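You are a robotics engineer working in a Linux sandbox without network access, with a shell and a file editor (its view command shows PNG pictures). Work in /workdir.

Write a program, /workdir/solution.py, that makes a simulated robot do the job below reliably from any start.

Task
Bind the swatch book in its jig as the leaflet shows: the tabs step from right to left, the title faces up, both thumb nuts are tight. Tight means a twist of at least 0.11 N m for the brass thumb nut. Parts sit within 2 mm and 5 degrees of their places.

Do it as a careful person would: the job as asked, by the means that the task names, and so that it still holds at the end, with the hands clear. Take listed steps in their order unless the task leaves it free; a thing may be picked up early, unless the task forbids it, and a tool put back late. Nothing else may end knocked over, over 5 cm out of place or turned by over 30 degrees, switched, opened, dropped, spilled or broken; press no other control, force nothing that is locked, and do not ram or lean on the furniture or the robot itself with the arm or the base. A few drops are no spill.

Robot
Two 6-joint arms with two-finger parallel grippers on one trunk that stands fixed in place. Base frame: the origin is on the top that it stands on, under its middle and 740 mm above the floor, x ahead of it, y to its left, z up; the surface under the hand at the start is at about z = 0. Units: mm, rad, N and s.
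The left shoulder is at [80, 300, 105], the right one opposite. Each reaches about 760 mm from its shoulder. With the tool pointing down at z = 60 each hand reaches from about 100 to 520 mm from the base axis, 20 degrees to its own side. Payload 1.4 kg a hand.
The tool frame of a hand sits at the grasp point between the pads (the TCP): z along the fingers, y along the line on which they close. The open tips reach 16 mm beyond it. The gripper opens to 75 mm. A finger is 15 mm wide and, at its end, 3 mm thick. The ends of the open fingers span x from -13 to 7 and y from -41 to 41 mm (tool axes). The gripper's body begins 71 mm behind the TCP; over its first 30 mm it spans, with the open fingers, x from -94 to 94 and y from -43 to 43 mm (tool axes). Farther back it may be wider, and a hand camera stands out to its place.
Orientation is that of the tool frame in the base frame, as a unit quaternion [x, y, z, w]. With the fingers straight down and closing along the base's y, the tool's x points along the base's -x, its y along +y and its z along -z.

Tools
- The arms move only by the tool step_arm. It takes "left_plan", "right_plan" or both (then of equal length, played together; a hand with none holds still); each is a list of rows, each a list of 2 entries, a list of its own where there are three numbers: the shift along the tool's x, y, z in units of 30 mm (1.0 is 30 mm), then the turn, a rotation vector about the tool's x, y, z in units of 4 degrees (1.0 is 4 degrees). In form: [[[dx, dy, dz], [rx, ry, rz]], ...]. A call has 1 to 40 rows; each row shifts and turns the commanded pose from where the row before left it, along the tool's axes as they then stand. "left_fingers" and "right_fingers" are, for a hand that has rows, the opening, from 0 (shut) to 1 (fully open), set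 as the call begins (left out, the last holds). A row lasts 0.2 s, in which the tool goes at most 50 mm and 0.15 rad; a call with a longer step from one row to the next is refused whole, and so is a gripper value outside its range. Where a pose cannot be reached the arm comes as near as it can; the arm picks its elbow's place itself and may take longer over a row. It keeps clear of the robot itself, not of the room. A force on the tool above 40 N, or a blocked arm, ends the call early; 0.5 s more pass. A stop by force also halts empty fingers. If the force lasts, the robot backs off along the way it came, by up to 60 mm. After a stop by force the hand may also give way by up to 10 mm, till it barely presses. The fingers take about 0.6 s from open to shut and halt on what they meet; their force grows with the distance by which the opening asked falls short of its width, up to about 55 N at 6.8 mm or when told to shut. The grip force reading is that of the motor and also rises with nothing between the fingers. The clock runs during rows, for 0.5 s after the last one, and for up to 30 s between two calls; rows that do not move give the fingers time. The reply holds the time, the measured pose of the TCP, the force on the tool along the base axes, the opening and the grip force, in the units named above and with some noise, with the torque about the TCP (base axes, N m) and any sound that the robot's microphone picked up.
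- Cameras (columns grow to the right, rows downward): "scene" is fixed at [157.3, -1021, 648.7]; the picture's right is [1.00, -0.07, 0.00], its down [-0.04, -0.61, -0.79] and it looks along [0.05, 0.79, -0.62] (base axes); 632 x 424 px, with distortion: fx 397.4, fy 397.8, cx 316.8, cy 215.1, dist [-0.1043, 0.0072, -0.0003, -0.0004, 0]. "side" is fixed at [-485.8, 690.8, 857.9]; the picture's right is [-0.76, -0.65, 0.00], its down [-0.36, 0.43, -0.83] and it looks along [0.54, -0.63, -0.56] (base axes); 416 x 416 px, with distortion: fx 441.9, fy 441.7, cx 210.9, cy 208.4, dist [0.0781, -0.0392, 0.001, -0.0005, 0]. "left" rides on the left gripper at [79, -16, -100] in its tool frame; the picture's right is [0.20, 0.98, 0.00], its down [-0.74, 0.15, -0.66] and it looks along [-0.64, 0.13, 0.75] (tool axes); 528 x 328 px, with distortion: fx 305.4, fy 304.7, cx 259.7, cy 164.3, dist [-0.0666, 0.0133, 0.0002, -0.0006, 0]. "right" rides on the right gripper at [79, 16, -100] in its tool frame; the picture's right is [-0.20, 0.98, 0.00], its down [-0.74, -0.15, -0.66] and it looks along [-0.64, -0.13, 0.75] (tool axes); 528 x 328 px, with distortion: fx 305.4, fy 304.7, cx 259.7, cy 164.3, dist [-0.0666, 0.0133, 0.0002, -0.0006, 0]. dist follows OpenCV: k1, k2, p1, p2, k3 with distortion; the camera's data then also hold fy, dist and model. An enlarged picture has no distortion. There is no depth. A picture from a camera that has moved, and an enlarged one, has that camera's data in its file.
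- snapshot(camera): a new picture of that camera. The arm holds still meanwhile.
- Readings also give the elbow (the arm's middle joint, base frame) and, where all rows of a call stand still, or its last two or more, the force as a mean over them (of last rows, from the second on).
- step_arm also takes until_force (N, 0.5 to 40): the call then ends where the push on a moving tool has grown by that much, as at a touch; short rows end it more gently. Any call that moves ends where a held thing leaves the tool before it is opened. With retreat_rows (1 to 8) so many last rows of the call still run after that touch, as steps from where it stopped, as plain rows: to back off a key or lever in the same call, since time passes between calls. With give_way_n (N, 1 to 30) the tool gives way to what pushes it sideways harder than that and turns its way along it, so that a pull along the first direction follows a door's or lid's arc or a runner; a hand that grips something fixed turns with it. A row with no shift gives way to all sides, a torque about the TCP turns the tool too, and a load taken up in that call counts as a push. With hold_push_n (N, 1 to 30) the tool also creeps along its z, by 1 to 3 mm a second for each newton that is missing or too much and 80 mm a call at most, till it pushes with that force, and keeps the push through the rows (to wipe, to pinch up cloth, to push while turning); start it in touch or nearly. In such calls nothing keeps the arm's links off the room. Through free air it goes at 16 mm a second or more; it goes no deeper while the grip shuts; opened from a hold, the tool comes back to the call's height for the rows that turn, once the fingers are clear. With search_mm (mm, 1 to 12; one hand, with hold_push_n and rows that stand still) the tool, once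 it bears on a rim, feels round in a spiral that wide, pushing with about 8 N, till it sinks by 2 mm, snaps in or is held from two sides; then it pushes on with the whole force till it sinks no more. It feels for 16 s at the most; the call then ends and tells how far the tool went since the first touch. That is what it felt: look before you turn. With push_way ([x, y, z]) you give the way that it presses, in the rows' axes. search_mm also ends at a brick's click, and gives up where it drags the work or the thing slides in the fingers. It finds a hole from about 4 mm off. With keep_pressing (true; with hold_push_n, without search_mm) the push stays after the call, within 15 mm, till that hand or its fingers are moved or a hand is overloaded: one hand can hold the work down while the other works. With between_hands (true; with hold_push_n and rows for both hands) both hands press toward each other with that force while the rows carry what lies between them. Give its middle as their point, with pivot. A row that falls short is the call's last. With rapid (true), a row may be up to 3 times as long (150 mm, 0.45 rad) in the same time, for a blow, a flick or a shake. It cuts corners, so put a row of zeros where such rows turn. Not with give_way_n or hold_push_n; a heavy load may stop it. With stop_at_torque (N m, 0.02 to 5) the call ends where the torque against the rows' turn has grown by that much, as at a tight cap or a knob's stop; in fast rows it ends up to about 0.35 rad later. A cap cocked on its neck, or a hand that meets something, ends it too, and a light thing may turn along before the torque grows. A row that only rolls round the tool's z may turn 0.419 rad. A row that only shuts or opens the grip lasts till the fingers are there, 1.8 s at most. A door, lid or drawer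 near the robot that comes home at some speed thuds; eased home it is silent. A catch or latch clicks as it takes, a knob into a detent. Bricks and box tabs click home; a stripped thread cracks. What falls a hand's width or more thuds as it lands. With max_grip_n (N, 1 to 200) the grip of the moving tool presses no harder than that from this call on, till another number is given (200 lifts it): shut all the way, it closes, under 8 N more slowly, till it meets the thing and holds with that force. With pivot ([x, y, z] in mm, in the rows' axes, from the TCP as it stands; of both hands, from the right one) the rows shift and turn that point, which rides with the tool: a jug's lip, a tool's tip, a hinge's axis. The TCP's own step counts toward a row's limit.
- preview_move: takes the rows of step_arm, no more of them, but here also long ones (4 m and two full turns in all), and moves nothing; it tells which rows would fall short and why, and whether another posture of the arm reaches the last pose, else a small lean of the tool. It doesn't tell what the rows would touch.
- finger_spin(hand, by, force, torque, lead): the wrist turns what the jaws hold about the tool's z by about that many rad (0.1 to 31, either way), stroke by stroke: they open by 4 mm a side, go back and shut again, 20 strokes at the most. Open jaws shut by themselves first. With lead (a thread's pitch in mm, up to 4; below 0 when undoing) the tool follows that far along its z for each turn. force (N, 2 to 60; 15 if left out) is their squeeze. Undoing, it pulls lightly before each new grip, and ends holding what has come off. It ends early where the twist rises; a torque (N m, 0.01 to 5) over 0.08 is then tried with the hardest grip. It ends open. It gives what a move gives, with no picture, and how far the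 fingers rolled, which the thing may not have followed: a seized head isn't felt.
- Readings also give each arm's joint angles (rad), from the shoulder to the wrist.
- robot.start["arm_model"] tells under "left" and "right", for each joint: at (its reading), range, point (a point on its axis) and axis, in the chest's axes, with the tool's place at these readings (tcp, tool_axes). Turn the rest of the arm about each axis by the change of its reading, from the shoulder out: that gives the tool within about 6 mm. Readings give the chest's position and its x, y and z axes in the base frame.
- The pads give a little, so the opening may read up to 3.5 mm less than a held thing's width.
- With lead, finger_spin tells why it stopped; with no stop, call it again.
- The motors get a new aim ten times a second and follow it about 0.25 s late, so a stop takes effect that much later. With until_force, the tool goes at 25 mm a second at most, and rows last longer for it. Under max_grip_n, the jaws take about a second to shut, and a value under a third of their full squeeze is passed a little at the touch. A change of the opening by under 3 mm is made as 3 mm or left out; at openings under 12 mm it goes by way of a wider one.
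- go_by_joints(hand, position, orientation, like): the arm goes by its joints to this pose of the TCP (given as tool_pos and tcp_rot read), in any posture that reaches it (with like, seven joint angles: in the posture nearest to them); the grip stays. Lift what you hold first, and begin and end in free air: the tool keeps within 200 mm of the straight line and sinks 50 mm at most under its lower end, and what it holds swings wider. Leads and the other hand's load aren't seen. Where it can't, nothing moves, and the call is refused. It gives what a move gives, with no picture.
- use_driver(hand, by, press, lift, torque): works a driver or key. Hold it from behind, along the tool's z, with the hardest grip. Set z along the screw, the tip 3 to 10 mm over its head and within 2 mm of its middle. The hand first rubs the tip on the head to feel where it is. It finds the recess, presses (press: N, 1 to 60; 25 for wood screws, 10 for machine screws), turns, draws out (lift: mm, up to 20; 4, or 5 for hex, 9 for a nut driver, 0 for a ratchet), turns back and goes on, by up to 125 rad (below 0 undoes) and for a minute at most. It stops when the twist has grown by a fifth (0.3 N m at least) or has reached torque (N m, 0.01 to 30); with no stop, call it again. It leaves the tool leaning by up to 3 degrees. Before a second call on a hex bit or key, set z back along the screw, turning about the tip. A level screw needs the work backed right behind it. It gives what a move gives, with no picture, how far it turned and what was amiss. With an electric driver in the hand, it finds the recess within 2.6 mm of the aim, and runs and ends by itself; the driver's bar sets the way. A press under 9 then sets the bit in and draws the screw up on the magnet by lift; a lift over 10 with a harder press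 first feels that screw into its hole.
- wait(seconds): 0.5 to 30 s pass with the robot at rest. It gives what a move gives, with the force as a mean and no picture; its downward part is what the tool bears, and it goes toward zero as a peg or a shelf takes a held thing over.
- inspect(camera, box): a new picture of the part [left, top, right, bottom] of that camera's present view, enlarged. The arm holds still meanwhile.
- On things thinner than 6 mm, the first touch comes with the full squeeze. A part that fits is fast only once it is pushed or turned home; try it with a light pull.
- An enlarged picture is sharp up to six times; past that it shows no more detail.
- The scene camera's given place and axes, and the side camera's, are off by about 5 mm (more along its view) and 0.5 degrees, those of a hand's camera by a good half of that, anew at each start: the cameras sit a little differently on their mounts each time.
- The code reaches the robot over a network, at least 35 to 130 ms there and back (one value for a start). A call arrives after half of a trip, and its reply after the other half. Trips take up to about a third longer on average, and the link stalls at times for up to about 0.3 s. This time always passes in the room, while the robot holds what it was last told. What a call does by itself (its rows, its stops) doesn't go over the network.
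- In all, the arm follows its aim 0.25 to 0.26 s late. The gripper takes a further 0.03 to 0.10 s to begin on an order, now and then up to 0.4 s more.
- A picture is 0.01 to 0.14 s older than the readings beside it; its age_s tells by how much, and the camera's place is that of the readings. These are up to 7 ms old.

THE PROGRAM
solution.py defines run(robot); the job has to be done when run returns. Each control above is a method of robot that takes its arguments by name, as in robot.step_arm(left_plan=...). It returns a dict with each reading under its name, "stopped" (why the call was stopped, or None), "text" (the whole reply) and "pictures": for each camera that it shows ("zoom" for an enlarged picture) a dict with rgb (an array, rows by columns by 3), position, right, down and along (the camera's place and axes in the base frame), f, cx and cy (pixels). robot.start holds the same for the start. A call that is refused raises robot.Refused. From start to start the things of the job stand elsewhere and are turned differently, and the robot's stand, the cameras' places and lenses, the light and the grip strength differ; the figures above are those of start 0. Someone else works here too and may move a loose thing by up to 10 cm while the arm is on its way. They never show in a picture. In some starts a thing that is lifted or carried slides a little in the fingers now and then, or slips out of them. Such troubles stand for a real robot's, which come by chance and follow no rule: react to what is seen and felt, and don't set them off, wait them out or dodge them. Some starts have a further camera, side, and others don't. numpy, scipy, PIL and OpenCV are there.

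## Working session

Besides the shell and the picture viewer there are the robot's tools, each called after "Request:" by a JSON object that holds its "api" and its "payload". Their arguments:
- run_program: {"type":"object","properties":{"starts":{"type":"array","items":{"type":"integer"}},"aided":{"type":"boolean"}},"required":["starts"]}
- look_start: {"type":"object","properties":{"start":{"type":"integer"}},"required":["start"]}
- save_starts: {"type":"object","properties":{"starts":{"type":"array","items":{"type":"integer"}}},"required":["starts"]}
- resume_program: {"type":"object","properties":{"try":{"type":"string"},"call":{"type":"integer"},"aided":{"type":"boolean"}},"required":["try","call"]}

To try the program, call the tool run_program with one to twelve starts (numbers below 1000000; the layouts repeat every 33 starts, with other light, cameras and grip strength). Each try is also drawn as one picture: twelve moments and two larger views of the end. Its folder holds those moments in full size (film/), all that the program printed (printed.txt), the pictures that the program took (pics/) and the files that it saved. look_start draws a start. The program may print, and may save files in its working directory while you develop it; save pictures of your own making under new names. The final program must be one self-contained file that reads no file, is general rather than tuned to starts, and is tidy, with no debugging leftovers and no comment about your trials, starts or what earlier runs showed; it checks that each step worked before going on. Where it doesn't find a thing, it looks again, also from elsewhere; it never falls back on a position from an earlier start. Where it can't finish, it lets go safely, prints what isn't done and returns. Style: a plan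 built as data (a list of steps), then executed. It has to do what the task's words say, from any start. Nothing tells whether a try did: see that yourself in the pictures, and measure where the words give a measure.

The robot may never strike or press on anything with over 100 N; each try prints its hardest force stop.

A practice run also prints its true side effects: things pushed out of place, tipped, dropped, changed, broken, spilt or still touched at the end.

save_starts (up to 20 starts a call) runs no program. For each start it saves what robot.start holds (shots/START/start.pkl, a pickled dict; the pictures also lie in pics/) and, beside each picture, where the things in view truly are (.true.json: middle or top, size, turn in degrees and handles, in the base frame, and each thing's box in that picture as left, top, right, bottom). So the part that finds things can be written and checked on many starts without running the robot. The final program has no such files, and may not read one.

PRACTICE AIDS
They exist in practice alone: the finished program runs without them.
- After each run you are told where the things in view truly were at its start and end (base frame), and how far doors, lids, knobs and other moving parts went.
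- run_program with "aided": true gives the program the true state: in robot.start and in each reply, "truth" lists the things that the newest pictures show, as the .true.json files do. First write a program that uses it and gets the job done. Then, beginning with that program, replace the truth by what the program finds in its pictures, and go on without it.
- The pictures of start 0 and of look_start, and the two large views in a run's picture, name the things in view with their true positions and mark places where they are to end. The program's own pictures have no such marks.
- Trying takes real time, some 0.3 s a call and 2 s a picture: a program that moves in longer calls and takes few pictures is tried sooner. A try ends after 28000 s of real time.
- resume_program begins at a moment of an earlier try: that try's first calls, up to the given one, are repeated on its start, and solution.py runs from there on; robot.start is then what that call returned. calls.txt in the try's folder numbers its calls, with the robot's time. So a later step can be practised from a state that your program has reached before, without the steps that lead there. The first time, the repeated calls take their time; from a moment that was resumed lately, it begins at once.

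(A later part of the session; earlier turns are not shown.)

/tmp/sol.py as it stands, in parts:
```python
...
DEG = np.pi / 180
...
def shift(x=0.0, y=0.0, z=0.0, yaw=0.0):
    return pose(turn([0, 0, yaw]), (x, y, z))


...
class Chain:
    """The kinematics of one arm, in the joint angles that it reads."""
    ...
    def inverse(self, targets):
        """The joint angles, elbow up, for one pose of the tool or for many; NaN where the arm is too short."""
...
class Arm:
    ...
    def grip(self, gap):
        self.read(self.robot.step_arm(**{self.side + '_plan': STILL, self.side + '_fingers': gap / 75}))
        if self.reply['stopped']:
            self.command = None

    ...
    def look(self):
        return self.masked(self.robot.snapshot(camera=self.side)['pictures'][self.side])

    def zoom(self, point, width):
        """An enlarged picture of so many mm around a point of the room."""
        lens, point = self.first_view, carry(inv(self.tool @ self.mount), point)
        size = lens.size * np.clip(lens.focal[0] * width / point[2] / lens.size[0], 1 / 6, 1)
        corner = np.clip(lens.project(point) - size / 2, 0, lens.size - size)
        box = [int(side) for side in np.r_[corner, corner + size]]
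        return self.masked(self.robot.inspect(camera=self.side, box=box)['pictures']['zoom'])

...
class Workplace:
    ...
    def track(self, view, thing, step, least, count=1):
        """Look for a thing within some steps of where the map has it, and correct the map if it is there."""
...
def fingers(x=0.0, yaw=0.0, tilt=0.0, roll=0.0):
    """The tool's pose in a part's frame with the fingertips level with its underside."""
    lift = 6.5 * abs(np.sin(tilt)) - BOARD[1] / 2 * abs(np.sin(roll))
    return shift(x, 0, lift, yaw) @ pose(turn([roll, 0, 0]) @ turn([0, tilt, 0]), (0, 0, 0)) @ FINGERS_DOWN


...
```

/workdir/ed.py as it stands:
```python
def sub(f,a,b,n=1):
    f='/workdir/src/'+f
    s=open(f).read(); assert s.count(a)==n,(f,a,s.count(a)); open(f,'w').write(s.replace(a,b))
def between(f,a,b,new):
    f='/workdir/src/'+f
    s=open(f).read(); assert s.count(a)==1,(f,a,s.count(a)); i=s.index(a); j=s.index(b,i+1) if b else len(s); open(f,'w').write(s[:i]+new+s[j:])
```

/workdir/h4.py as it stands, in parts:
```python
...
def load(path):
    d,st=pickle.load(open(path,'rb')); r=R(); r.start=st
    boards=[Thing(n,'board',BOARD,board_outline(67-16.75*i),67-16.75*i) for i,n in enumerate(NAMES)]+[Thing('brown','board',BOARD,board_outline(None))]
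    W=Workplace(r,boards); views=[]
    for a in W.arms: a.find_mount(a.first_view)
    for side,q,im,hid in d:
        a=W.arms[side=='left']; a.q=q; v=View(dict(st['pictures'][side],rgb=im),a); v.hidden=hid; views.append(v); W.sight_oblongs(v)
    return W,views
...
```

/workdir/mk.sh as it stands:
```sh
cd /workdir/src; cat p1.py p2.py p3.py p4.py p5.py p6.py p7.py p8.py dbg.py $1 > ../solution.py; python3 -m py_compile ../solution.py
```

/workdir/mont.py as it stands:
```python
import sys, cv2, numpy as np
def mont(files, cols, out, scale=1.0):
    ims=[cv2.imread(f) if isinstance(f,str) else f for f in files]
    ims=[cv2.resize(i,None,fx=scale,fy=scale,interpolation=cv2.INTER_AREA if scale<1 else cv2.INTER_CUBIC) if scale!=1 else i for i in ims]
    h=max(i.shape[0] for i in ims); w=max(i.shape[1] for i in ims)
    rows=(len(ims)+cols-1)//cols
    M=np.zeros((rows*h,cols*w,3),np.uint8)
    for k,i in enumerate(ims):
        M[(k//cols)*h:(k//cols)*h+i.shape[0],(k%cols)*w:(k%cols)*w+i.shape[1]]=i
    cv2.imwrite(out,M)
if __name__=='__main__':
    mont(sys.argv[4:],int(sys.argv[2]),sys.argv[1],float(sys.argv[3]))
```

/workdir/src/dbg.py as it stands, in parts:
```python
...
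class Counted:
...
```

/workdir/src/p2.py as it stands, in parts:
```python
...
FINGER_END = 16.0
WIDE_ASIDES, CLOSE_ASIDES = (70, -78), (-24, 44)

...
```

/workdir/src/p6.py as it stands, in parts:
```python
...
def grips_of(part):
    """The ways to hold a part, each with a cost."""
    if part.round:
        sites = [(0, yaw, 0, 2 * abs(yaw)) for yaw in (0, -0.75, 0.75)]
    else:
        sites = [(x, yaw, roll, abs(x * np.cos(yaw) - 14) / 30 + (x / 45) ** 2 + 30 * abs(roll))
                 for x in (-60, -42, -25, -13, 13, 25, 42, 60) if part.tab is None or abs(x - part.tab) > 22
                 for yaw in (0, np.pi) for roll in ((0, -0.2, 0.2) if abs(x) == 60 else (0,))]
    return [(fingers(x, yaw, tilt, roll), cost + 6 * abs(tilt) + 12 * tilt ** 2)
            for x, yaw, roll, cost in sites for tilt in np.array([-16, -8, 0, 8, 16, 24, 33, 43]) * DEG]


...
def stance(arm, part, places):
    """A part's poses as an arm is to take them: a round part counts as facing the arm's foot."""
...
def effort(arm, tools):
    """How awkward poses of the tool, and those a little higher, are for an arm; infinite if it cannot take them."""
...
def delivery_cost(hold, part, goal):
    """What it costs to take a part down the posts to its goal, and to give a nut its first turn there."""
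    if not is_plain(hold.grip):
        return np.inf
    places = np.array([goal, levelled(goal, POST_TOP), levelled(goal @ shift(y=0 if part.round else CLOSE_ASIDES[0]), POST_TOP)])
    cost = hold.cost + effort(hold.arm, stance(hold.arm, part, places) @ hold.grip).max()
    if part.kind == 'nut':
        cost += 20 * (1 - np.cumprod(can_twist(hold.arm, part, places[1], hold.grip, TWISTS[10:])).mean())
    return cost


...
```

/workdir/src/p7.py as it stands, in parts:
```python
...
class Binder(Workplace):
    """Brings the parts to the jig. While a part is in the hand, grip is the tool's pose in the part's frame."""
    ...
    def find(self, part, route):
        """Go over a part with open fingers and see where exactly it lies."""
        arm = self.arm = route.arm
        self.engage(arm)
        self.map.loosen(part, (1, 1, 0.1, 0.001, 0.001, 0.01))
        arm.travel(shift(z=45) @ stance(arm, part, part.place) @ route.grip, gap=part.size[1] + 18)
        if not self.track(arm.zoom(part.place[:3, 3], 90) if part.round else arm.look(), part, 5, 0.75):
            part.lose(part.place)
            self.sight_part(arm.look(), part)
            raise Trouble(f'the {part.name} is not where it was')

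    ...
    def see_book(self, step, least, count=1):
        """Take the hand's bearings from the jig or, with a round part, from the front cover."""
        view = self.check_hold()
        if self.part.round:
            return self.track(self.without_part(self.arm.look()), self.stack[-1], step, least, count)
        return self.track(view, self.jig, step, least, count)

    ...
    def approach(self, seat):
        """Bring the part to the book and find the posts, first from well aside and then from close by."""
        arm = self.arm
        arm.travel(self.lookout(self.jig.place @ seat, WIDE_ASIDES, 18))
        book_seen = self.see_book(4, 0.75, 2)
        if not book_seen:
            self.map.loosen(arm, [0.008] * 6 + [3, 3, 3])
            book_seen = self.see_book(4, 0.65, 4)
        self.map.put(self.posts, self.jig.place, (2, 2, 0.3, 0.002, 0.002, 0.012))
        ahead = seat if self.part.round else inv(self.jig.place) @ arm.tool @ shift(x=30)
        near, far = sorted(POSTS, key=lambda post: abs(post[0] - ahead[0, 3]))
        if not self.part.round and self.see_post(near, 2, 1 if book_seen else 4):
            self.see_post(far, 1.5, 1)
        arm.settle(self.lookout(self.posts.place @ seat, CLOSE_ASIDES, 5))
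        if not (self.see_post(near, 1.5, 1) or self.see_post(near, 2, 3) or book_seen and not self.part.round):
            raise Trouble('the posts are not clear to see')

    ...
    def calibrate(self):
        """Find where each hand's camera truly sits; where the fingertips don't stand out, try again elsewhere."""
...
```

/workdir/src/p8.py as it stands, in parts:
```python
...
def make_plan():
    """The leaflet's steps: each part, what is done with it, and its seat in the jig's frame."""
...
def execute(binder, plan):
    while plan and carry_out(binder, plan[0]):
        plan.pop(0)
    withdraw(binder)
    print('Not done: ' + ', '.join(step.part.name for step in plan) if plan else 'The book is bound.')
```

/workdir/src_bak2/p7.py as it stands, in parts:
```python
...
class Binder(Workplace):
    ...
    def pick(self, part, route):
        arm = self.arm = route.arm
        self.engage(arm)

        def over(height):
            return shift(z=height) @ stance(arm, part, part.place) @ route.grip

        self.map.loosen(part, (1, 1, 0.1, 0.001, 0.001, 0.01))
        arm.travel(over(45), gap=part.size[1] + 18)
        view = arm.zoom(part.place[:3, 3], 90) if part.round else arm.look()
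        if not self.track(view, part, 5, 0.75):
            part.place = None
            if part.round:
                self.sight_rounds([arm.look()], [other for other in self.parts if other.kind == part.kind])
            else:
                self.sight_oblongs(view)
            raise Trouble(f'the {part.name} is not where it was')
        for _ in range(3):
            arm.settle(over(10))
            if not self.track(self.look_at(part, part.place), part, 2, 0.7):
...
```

```bash
cd /workdir && cat > /tmp/r20.py <<'E'
import pickle,numpy as np,sys,os
sys.path[:0]=['/tmp','/workdir']; os.chdir('/tmp')
from sol import *
st=pickle.load(open('/workdir/shots/20/start.pkl','rb')); C=Chain(st,'right')
P=shift(601,-527,12,48*DEG)
for x in (-66,-60,-42,-25):
  for roll in (0.2,0.24,0.3):
    print(x,roll,[ '%.2f/%.2f'%tuple(C.inverse(shift(z=r)@P@fingers(x,np.pi,t*DEG,roll))[2] for r in (0,25)) for t in (0,8,16,24,33,43,55)])
E
python3 /tmp/r20.py
```

```text
-66 0.2 ['nan/nan', 'nan/nan', 'nan/nan', '0.54/nan', '0.65/0.45', '0.69/0.54', '0.67/0.53']
-66 0.24 ['nan/nan', '0.42/nan', '0.64/0.41', '0.74/0.59', '0.81/0.69', '0.84/0.73', '0.81/0.71']
-66 0.3 ['0.58/nan', '0.76/0.62', '0.87/0.76', '0.95/0.85', '0.99/0.90', '1.01/0.93', '0.97/0.89']
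-60 0.2 ['nan/nan', 'nan/nan', 'nan/nan', '0.52/nan', '0.64/0.44', '0.70/0.55', '0.69/0.55']
-60 0.24 ['nan/nan', '0.33/nan', '0.61/0.34', '0.73/0.58', '0.81/0.68', '0.84/0.74', '0.82/0.73']
-60 0.3 ['0.53/nan', '0.74/0.59', '0.86/0.74', '0.94/0.84', '0.99/0.90', '1.01/0.93', '0.98/0.91']
-42 0.2 ['nan/nan', 'nan/nan', 'nan/nan', '0.44/nan', '0.62/0.39', '0.71/0.56', '0.73/0.62']
-42 0.24 ['nan/nan', 'nan/nan', '0.52/nan', '0.69/0.51', '0.79/0.66', '0.85/0.74', '0.86/0.77']
-42 0.3 ['nan/nan', '0.65/0.45', '0.81/0.68', '0.91/0.80', '0.98/0.89', '1.01/0.93', '1.01/0.94']
-25 0.2 ['nan/nan', 'nan/nan', 'nan/nan', 'nan/nan', '0.58/nan', '0.71/0.56', '0.76/0.66']
-25 0.24 ['nan/nan', 'nan/nan', '0.36/nan', '0.63/0.40', '0.76/0.63', '0.85/0.74', '0.88/0.80']
-25 0.3 ['nan/nan', '0.53/nan', '0.74/0.60', '0.87/0.76', '0.96/0.86', '1.01/0.93', '1.03/0.96']
```

```bash
cd /workdir && cat > /tmp/e.py <<'E'
import sys; sys.path.insert(0,'/workdir')
from ed import *
sub('p6.py','((0, -0.2, 0.2) if abs(x) == 60 else (0,))','((0, -0.23, 0.23) if abs(x) in (25, 60) else (0,))')
sub('p6.py','cost = hold.cost + effort(hold.arm, stance(hold.arm, part, places) @ hold.grip).max()','cost = hold.cost + 25 * hold.grip[2, 0] ** 2 + effort(hold.arm, stance(hold.arm, part, places) @ hold.grip).max()')
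E
python3 /tmp/e.py && sh mk.sh e0.py && python3 plantest.py 20 31 16
```

```text
20 -181 bla:R pur:R blu:Rt24 tea:Rt8 gre:R25 yel:Rt-8c20 ora:R60t16rR red:R whi:R-25t-16rR fro:R25t16 fir:R sec:Rt43R fir:R sec:Rt8 16s
31 -220 bla:R-13t-8c19 pur:R-13t-8c20 blu:R-13t-8c21 tea:Lt24 gre:R-25t-8c4 yel:Rc17 ora:Rc17 red:R-13t-8 whi:R-13t-8 fro:Lt24 fir:R sec:R fir:Rc16 sec:Rt-16[-1.3 1.3 t-16] 9s
16 -220 bla:R pur:R blu:R tea:LR-13 gre:R-25 yel:LR ora:R-13 red:R whi:R fro:LR fir:Rt8 sec:R fir:R sec:R 11s
```

```bash
cd /workdir && cat > src/e22.py <<'E'
def run(robot):
    robot = Counted(robot); pickle.dump(robot.start, open('start.pkl', 'wb'))
    plan = make_plan()
    binder = Binder(robot, [step.part for step in plan])
    binder.calibrate()
    execute(binder, plan[:2])
E
sh mk.sh e22.py
```

```text
(no output)
```

Request:
{"api": "run_program", "payload": {"starts": [12,31]}}

```text
start 12: the program ran to its end; ended at 303 s after 141 calls; force stops 0; side effects: none; picture: runs/033_start12/film.png
truly, at the start (base frame, mm): black swatch board middle [218.0, -286.0, 14.0], turned 178.0 degrees; purple swatch board middle [250.0, 334.0, 14.0], turned -166.0 degrees; blue swatch board middle [404.0, -225.0, 14.0], turned -3.0 degrees; teal swatch board middle [428.0, 365.0, 14.0], turned 15.0 degrees; green swatch board middle [225.0, -200.0, 14.0], turned 176.0 degrees; yellow swatch board middle [230.0, 418.0, 14.0], turned -164.0 degrees; orange swatch board middle [397.0, -311.0, 14.0], turned -6.0 degrees; red swatch board middle [273.0, 239.0, 14.0], turned 12.0 degrees; white swatch board middle [212.0, -384.0, 14.0], turned -5.0 degrees; brown front cover middle [406.0, 455.0, 14.0], turned 12.0 degrees; silver washer middle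 [398.0, 276.0, 14.0], turned -76.0 degrees; silver washer middle [342.0, -387.0, 14.0], turned -94.0 degrees; brass thumb nut middle [361.0, -1.0, 6.0], turned 109.0 degrees; brass thumb nut middle [442.0, -91.0, 6.0], turned -104.0 degrees; slatted rest middle [339.0, 350.0, 6.0], turned -76.0 degrees; slatted rest middle [308.0, -298.0, 6.0], turned -94.0 degrees
truly, at the end (base frame, mm): black swatch board middle [265.0, 29.0, 13.0], turned -90.0 degrees; purple swatch board middle [265.0, 30.0, 16.0], turned -90.0 degrees; blue swatch board middle [404.0, -225.0, 14.0], turned -3.0 degrees; teal swatch board middle [428.0, 365.0, 14.0], turned 15.0 degrees; green swatch board middle [225.0, -200.0, 14.0], turned 176.0 degrees; yellow swatch board middle [230.0, 418.0, 14.0], turned -164.0 degrees; orange swatch board middle [397.0, -311.0, 14.0], turned -6.0 degrees; red swatch board middle [273.0, 239.0, 14.0], turned 12.0 degrees; white swatch board middle [212.0, -384.0, 14.0], turned -5.0 degrees; brown front cover middle [406.0, 455.0, 14.0], turned 12.0 degrees; silver washer middle [398.0, 276.0, 14.0], turned -76.0 degrees; silver washer middle [342.0, -387.0, 14.0], turned -94.0 degrees; brass thumb nut middle [361.0, -1.0, 6.0], turned 109.0 degrees; brass thumb nut middle [442.0, -91.0, 6.0], turned -104.0 degrees; slatted rest middle [339.0, 350.0, 6.0], turned -76.0 degrees; slatted rest middle [308.0, -298.0, 6.0], turned -94.0 degrees
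The book is bound.

start 31: the program ran to its end; ended at 265 s after 131 calls; force stops 0; side effects: none; picture: runs/033_start31/film.png
truly, at the start (base frame, mm): black swatch board middle [43.0, -544.0, 14.0], turned -170.0 degrees; purple swatch board middle [171.0, 35.0, 14.0], turned -171.0 degrees; blue swatch board middle [211.0, -445.0, 14.0], turned 9.0 degrees; teal swatch board middle [351.0, 51.0, 14.0], turned 10.0 degrees; green swatch board middle [31.0, -459.0, 14.0], turned -172.0 degrees; yellow swatch board middle [158.0, 120.0, 14.0], turned -169.0 degrees; orange swatch board middle [222.0, -530.0, 14.0], turned 6.0 degrees; red swatch board middle [186.0, -62.0, 14.0], turned 7.0 degrees; white swatch board middle [57.0, -641.0, 14.0], turned 7.0 degrees; brown front cover middle [337.0, 142.0, 14.0], turned 7.0 degrees; silver washer middle [314.0, -35.0, 14.0], turned -81.0 degrees; silver washer middle [185.0, -616.0, 14.0], turned -82.0 degrees; brass thumb nut middle [350.0, -159.0, 6.0], turned 72.0 degrees; brass thumb nut middle [300.0, -202.0, 6.0], turned -115.0 degrees; leaflet middle [549.0, -221.0, 133.0], turned -90.0 degrees; binding post carton middle [610.0, 230.0, 30.0], turned -93.0 degrees
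truly, at the end (base frame, mm): black swatch board middle [165.0, -221.0, 13.0], turned -90.0 degrees; purple swatch board middle [164.0, -221.0, 16.0], turned -91.0 degrees; blue swatch board middle [211.0, -445.0, 14.0], turned 9.0 degrees; teal swatch board middle [351.0, 51.0, 14.0], turned 10.0 degrees; green swatch board middle [31.0, -459.0, 14.0], turned -172.0 degrees; yellow swatch board middle [158.0, 120.0, 14.0], turned -169.0 degrees; orange swatch board middle [222.0, -530.0, 14.0], turned 6.0 degrees; red swatch board middle [186.0, -62.0, 14.0], turned 7.0 degrees; white swatch board middle [57.0, -641.0, 14.0], turned 7.0 degrees; brown front cover middle [337.0, 142.0, 14.0], turned 7.0 degrees; silver washer middle [314.0, -35.0, 14.0], turned -81.0 degrees; silver washer middle [185.0, -616.0, 14.0], turned -82.0 degrees; brass thumb nut middle [350.0, -159.0, 6.0], turned 72.0 degrees; brass thumb nut middle [300.0, -202.0, 6.0], turned -115.0 degrees; slatted rest middle [133.0, -537.0, 6.0], turned -82.0 degrees; back cover middle [164.0, -220.0, 30.0], turned -90.0 degrees
black board, attempt 1: the black board is not where it was
The book is bound.
```

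```bash
cd /workdir; for s in 12 31; do echo == $s; grep -vE "sink|crept|SURVEY|hold|round|CK" runs/033_start$s/log.txt | cut -c1-150; done
```

```text
== 12
0 mount True [-0.92 -1.89 -2.5  -0.    0.03  0.03]
0 mount True [ 0.09  0.86 -3.92  0.03 -0.01 -0.08]
0 route black board [ 216.81 -294.6    11.95   -0.05    0.02  178.16] right x-13 yaw0 tilt-0 roll0 None t 106.8
0   track black board [ 2.8  -0.6  -2.19  0.47 -0.82  0.03] 0.99 79 s3 sd [5.13 4.18 2.53] [0.33 0.07 0.42] True
1   track black board [ 0.23 -0.22  0.04  0.16 -0.18  0.26] 0.98 99 s3 sd [1.09 0.61 0.68] [0.13 0.05 0.23] True
2   track black board [-0.09 -0.07  0.07  0.07 -0.01  0.04] 0.96 98 s0 sd [0.51 0.31 0.36] [0.11 0.05 0.2 ] True
3   down [1.36 1.25 2.87] [1.6, -1.3, 2.6] [ 217.05 -294.44   11.98]
3   gap 42.9
3   track jig [ 1.12  2.36  5.45 -0.36  1.15  0.2 ] 0.87 124 s14 sd [3.35 4.18 2.57] [0.1  0.2  0.31] True
4   track posts [-0.42  0.56 -0.05  0.    0.    0.03] 1.00 32 s0 sd [5.58 5.39 0.64] [0.36 0.85 0.61] True
5   track posts [-0.45 -0.18  0.41  0.01  0.09  0.15] 1.00 32 s1 sd [0.62 0.97 0.62] [0.44 0.51 0.45] True
6   track posts [ 1.03 -1.15 -0.69 -0.11 -0.18 -0.15] 1.00 32 s3 sd [0.98 0.98 0.97] [0.34 0.46 0.8 ] True
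7   settle [-1.32 -0.7  -1.37 -0.69] 57.44
7   settle [0.53 1.59 0.32 1.61] 65.4
7   settle [-0.34  0.51 -0.31  0.52] 59.25
7   track jig [-0.19  0.88 -0.05  0.1   0.07  0.01] 0.65 22 s1 sd [1.12 1.09 1.18] [0.62 0.2  0.86] False
8   seen [-0.03  0.53  0.06  0.54] 59.04
9   on posts [-0.16  0.36 -0.13  0.36] 42.8 0.47 [3.4, 3.2, 2.0]
9   rel [-0.43 -0.14 -0.35 -0.14] -0.07 [-0.8, -1.7, 1.5]
9   track black board [ 2.18 -0.44  1.5   0.23 -0.08  0.05] 0.84 77 s2 sd [2.62 2.61 1.6 ] [0.22 0.06 0.34] True
10   seated [ 1.99 -0.53  0.63  0.21 -0.1   0.06]
10 route purple board [ 249.68  336.37   11.97    0.02   -0.05 -166.58] left x-13 yaw0 tilt-0 roll0 [408. 132.  60.] t 86.6
10   track purple board [ 0.46  1.22 -1.06  0.03 -0.05 -0.2 ] 0.95 80 s0 sd [6.25 4.23 3.73] [0.36 0.07 0.43] True
11   track purple board [-0.22  0.07  0.06 -0.18 -0.04 -0.03] 0.99 96 s0 sd [1.09 0.67 0.71] [0.11 0.05 0.21] True
12   down [-0.34 -0.15  1.29] [-0.7, 1.1, 3.5] [249.72 336.2   11.98]
12   gap 42.9
12   set [-0.23  0.11 -4.47] [-0.9, 0.6, 5.5]
12 route purple board [408.05 131.62   0.     0.     0.    59.69] left x-13 yaw180 tilt-0 roll0 None t 214.4
12   track purple board [ 3.54  0.08  0.93 -0.1   0.57  0.51] 0.97 115 s2 sd [5.35 5.13 2.28] [0.2  0.06 0.31] True
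13   track purple board [-1.82  0.29 -0.38  0.   -0.11 -0.32] 0.96 110 s7 sd [0.83 0.87 0.87] [0.17 0.05 0.22] True
14   track purple board [-0.33 -0.14  0.12 -0.05 -0.07 -0.06] 0.97 117 s1 sd [0.52 0.5  0.54] [0.16 0.05 0.18] True
15   track purple board [-0.08 -0.08  0.13 -0.04 -0.04 -0.02] 0.96 112 s0 sd [0.47 0.45 0.48] [0.15 0.05 0.18] True
16   down [ 1.2   1.16 -1.27] [-2.2, 0.9, 7.0] [408.84 133.67   0.  ]
16   gap 42.9
16   track jig [-0.34 -1.03  1.62  0.7  -0.81 -0.7 ] 0.76 118 s15 sd [2.83 3.38 1.73] [0.17 0.12 0.3 ] True
17   track posts [ 0.97 -0.48  0.24  0.03  0.03  0.01] 1.00 32 s0 sd [2.44 2.44 0.58] [0.4  0.63 0.56] True
18   track posts [ 0.27  0.42  0.32  0.04 -0.05  0.34] 1.00 32 s1 sd [0.6  0.76 0.57] [0.47 0.34 0.44] True
19   track posts [ 0.47  0.97  0.72  0.13 -0.08 -0.02] 1.00 32 s1 sd [1.59 1.28 1.29] [0.46 0.45 0.84] True
20   settle [1.23 0.08 1.54 0.08] 56.86
20   settle [0.23 0.5  0.07 0.5 ] 55.25
20   track jig [ 1.02  0.29  0.48  0.03 -0.17  0.24] 0.82 23 s3 sd [0.9  0.89 1.  ] [0.33 0.19 0.89] True
21   seen [ 0.4   0.94 -0.06  0.94] 54.7
21   settle [-1.1  -0.52 -1.16 -0.52] 53.13
21   settle [ 1.2  -1.26  1.23 -1.26] 56.42
21   settle [-0.01  0.73  0.03  0.73] 53.89
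21   track jig [ 0.14  0.2   0.06  0.01 -0.03  0.06] 0.86 24 s0 sd [0.57 0.47 0.91] [0.32 0.2  0.89] True
22   seen [0.23 0.48 0.16 0.48] 53.63
23   on posts [0.37 0.79 0.23 0.79] 43.58 0.43 [2.0, 0.9, 2.2]
23   rel [-0.24  0.93 -0.37  0.93] -0.56 [0.9, 0.3, 2.4]
23   track purple board [-1.21 -0.45  0.6  -0.24  0.42  0.17] 0.90 102 s1 sd [1.96 1.94 1.4 ] [0.19 0.06 0.27] True
24   seated [-1.01 -0.43  0.37 -0.24  0.38  0.16]
== 31
0 mount True [ 3.49 -0.47 -1.54  0.1   0.09  0.39]
0 mount True [ 0.93 -2.26  4.88 -0.01 -0.05  0.31]
0 route black board [  46.59 -549.61   12.01    0.     -0.01 -169.85] right x13 yaw0 tilt-0 roll0 None t 105.8
0   track black board [-7.17  7.76 -5.81  0.24 -0.41  0.05] 0.26 31 s13 sd [5.25 5.88 2.51] [0.34 0.14 0.72] False
1 TROUBLE black board 0 the black board is not where it was
1 route black board [  47.19 -550.06   11.91    0.03   -0.02 -169.73] right x13 yaw0 tilt-0 roll0 None t 125.0
1   track black board [-0.22  2.43  0.82  0.33 -0.22 -0.25] 0.96 107 s2 sd [2.04 2.83 1.43] [0.18 0.06 0.31] True
2   track black board [-0.4   0.23 -0.15 -0.19 -0.25  0.21] 0.99 117 s4 sd [0.67 1.03 0.75] [0.14 0.06 0.21] True
3   track black board [ 0.09 -0.11 -0.12 -0.08 -0.06  0.01] 0.98 116 s1 sd [0.37 0.49 0.41] [0.13 0.05 0.18] True
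4   down [-0.95 -0.86  1.35] [-1.4, 0.2, 2.9] [  47.87 -550.51   11.98]
4   gap 42.9
4   track jig [-2.09 -3.53 -0.28 -0.04  0.84 -0.22] 0.77 116 s11 sd [3.34 3.5  1.29] [0.19 0.12 0.31] True
5   track posts [ 0.07  0.27 -0.2  -0.04  0.03  0.01] 1.00 32 s0 sd [5.25 5.44 0.51] [0.41 0.69 0.49] True
6   track posts [-0.15 -0.05  0.17  0.02  0.05  0.24] 1.00 32 s1 sd [0.55 0.8  0.5 ] [0.43 0.3  0.4 ] True
7   track posts [-0.41 -0.75 -0.24 -0.12  0.05 -0.08] 1.00 32 s2 sd [0.73 0.77 0.62] [0.39 0.31 0.56] True
8   settle [-0.21  0.81 -0.47  0.81] 54.3
8   settle [-0.59  0.47 -0.19  0.47] 54.47
9   track jig [ 0.33 -0.58 -0.12 -0.09 -0.06 -0.08] 0.72 21 s1 sd [0.93 0.89 0.8 ] [0.85 0.17 0.78] True
10   seen [-0.96  0.69 -0.36  0.69] 54.96
10   settle [-1.36  0.8  -1.64  0.8 ] 54.57
10   settle [-0.64  0.37 -0.51  0.37] 54.02
10   track jig [-0.2   0.35  0.11  0.06  0.03  0.05] 0.83 24 s1 sd [0.91 0.48 0.81] [0.88 0.16 0.8 ] True
11   seen [-0.83  0.38 -0.83  0.38] 53.69
11   settle [0.79 0.01 1.09 0.01] 55.67
11   settle [-0.45 -0.34 -0.02 -0.34] 54.15
12   track jig [-0.03  0.11  0.03  0.02  0.01 -0.01] 0.83 25 s0 sd [0.92 0.46 0.82] [0.89 0.17 0.81] True
13   seen [-0.57 -0.36 -0.19 -0.36] 53.97
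14   on posts [-0.87  0.16 -0.42  0.16] 43.85 0.95 [0.3, -1.3, 2.6]
14   rel [-1.29 -0.13 -0.22 -0.11] 0.22 [0.1, -0.3, 2.0]
14   track black board [-0.11 -0.82 -0.4  -0.16  0.18 -0.02] 0.82 81 s0 sd [2.55 2.46 1.33] [0.24 0.07 0.35] True
15   seated [-0.11 -0.75 -0.2  -0.12  0.17 -0.02]
15 route purple board [ 177.86   32.21   11.98    0.01   -0.04 -171.  ] right x13 yaw0 tilt-0 roll0 None t 194.3
15   track purple board [-1.51  0.5  -1.91  0.03 -0.81  0.19] 0.94 106 s9 sd [2.56 2.45 2.17] [0.18 0.07 0.33] True
16   track purple board [-1.29  0.66  0.85 -0.39 -0.31 -0.28] 0.98 120 s9 sd [0.8  0.82 0.81] [0.13 0.05 0.19] True
17   down [-0.04  1.06  0.94] [-0.2, 0.5, 2.6] [178.77  32.48  11.99]
17   gap 42.9
17   track jig [2.16 0.48 0.11 0.5  0.35 0.32] 0.73 105 s11 sd [1.9  2.29 1.34] [0.21 0.14 0.34] False
18   track jig [2.21 0.6  0.25 0.7  0.43 0.35] 0.76 108 s3 sd [4.57 5.25 3.72] [0.22 0.16 0.42] True
19   track posts [-1.22 -0.55  0.05  0.01 -0.03 -0.01] 1.00 32 s0 sd [2.42 2.39 0.58] [0.47 0.67 0.56] True
20   track posts [-0.03  0.14 -0.11 -0.04 -0.01 -0.28] 1.00 32 s0 sd [0.59 0.79 0.56] [0.51 0.37 0.45] True
21   track posts [0. 0. 0. 0. 0. 0.] 0.00 0 s0 sd [0.79 0.85 0.71] [0.79 0.85 0.71] False
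22   track posts [-0.18  0.61  0.13  0.09  0.02  0.07] 1.00 9 s1 sd [0.79 0.85 0.71] [0.54 0.37 0.65] False
23   settle [-0.99  1.05 -1.26  1.05] 54.44
23   settle [-0.64  0.81 -0.27  0.81] 53.91
23   settle [-0.33  0.14  0.02  0.14] 54.67
23   track jig [-0.07  1.07  0.07  0.15  0.03 -0.13] 0.75 18 s1 sd [1.18 1.1  1.02] [1.12 0.2  1.01] True
24   seen [-1.5   0.3  -1.06  0.3 ] 54.31
24   settle [0.3  0.19 0.65 0.19] 55.17
24   track jig [ 0.1   0.31 -0.01  0.04 -0.01 -0.09] 0.75 21 s1 sd [1.13 0.45 1.02] [0.61 0.16 0.75] True
25   seen [-0.27  0.39  0.14  0.39] 55.0
26   on posts [0.05 0.18 0.11 0.18] 44.51 0.41 [0.0, 0.0, 2.5]
26   rel [-0.31  0.04 -0.34  0.04] -0.18 [-0.3, -0.2, 3.4]
26   track purple board [-0.77 -1.26  0.82 -0.33 -0.82 -0.4 ] 0.91 111 s3 sd [1.99 1.89 1.3 ] [0.17 0.06 0.25] True
27   seated [-0.85 -1.2   0.57 -0.35 -0.72 -0.41]
```

```bash
cd /workdir && python3 mont.py v/m.png 3 0.66 runs/033_start12/d003_jig.jpg runs/033_start12/d005_posts.jpg runs/033_start12/d006_posts.jpg runs/033_start31/d000*.jpg runs/033_start31/d017_jig.jpg runs/033_start31/d021_posts.jpg
```

```text
(no output)
```

View /workdir/v/m.png

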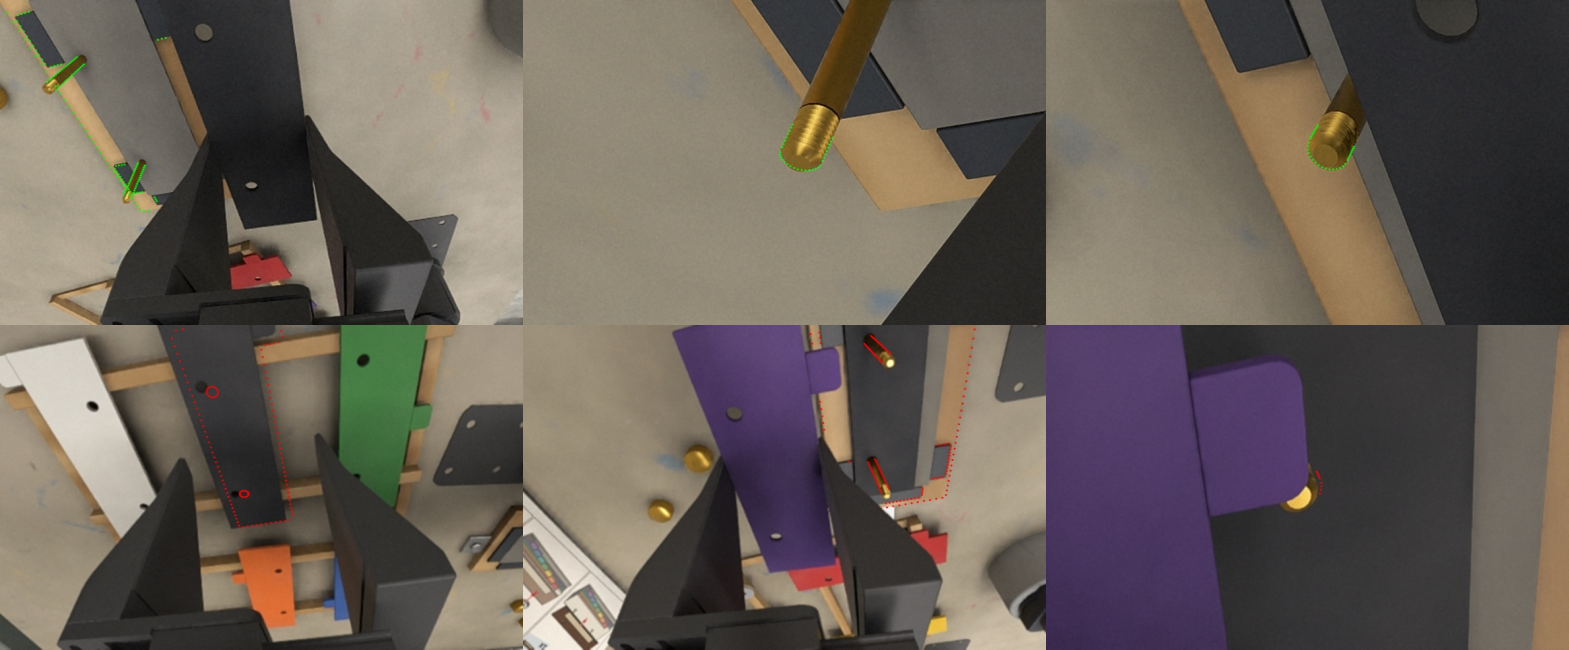

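```bash
cd /workdir && cat > /tmp/e.py <<'E'
import sys; sys.path.insert(0,'/workdir')
from ed import *
sub('p2.py','(-24, 44)','(-24, 52)')
sub('p7.py','''        if not self.track(arm.zoom(part.place[:3, 3], 90) if part.round else arm.look(), part, 5, 0.75):
''','''        view = arm.zoom(part.place[:3, 3], 90) if part.round else arm.look()
        if not (self.track(view, part, 5, 0.75) or self.track(view, part, 6, 0.8, 3)):
''')
sub('p7.py','book_seen = self.see_book(4, 0.75, 2)','book_seen = self.see_book(4, 0.7, 2)')
sub('p7.py','book_seen = self.see_book(4, 0.65, 4)','book_seen = self.see_book(4, 0.62, 4)')
E
python3 /tmp/e.py && sh mk.sh e0.py
```

```text
(no output)
```

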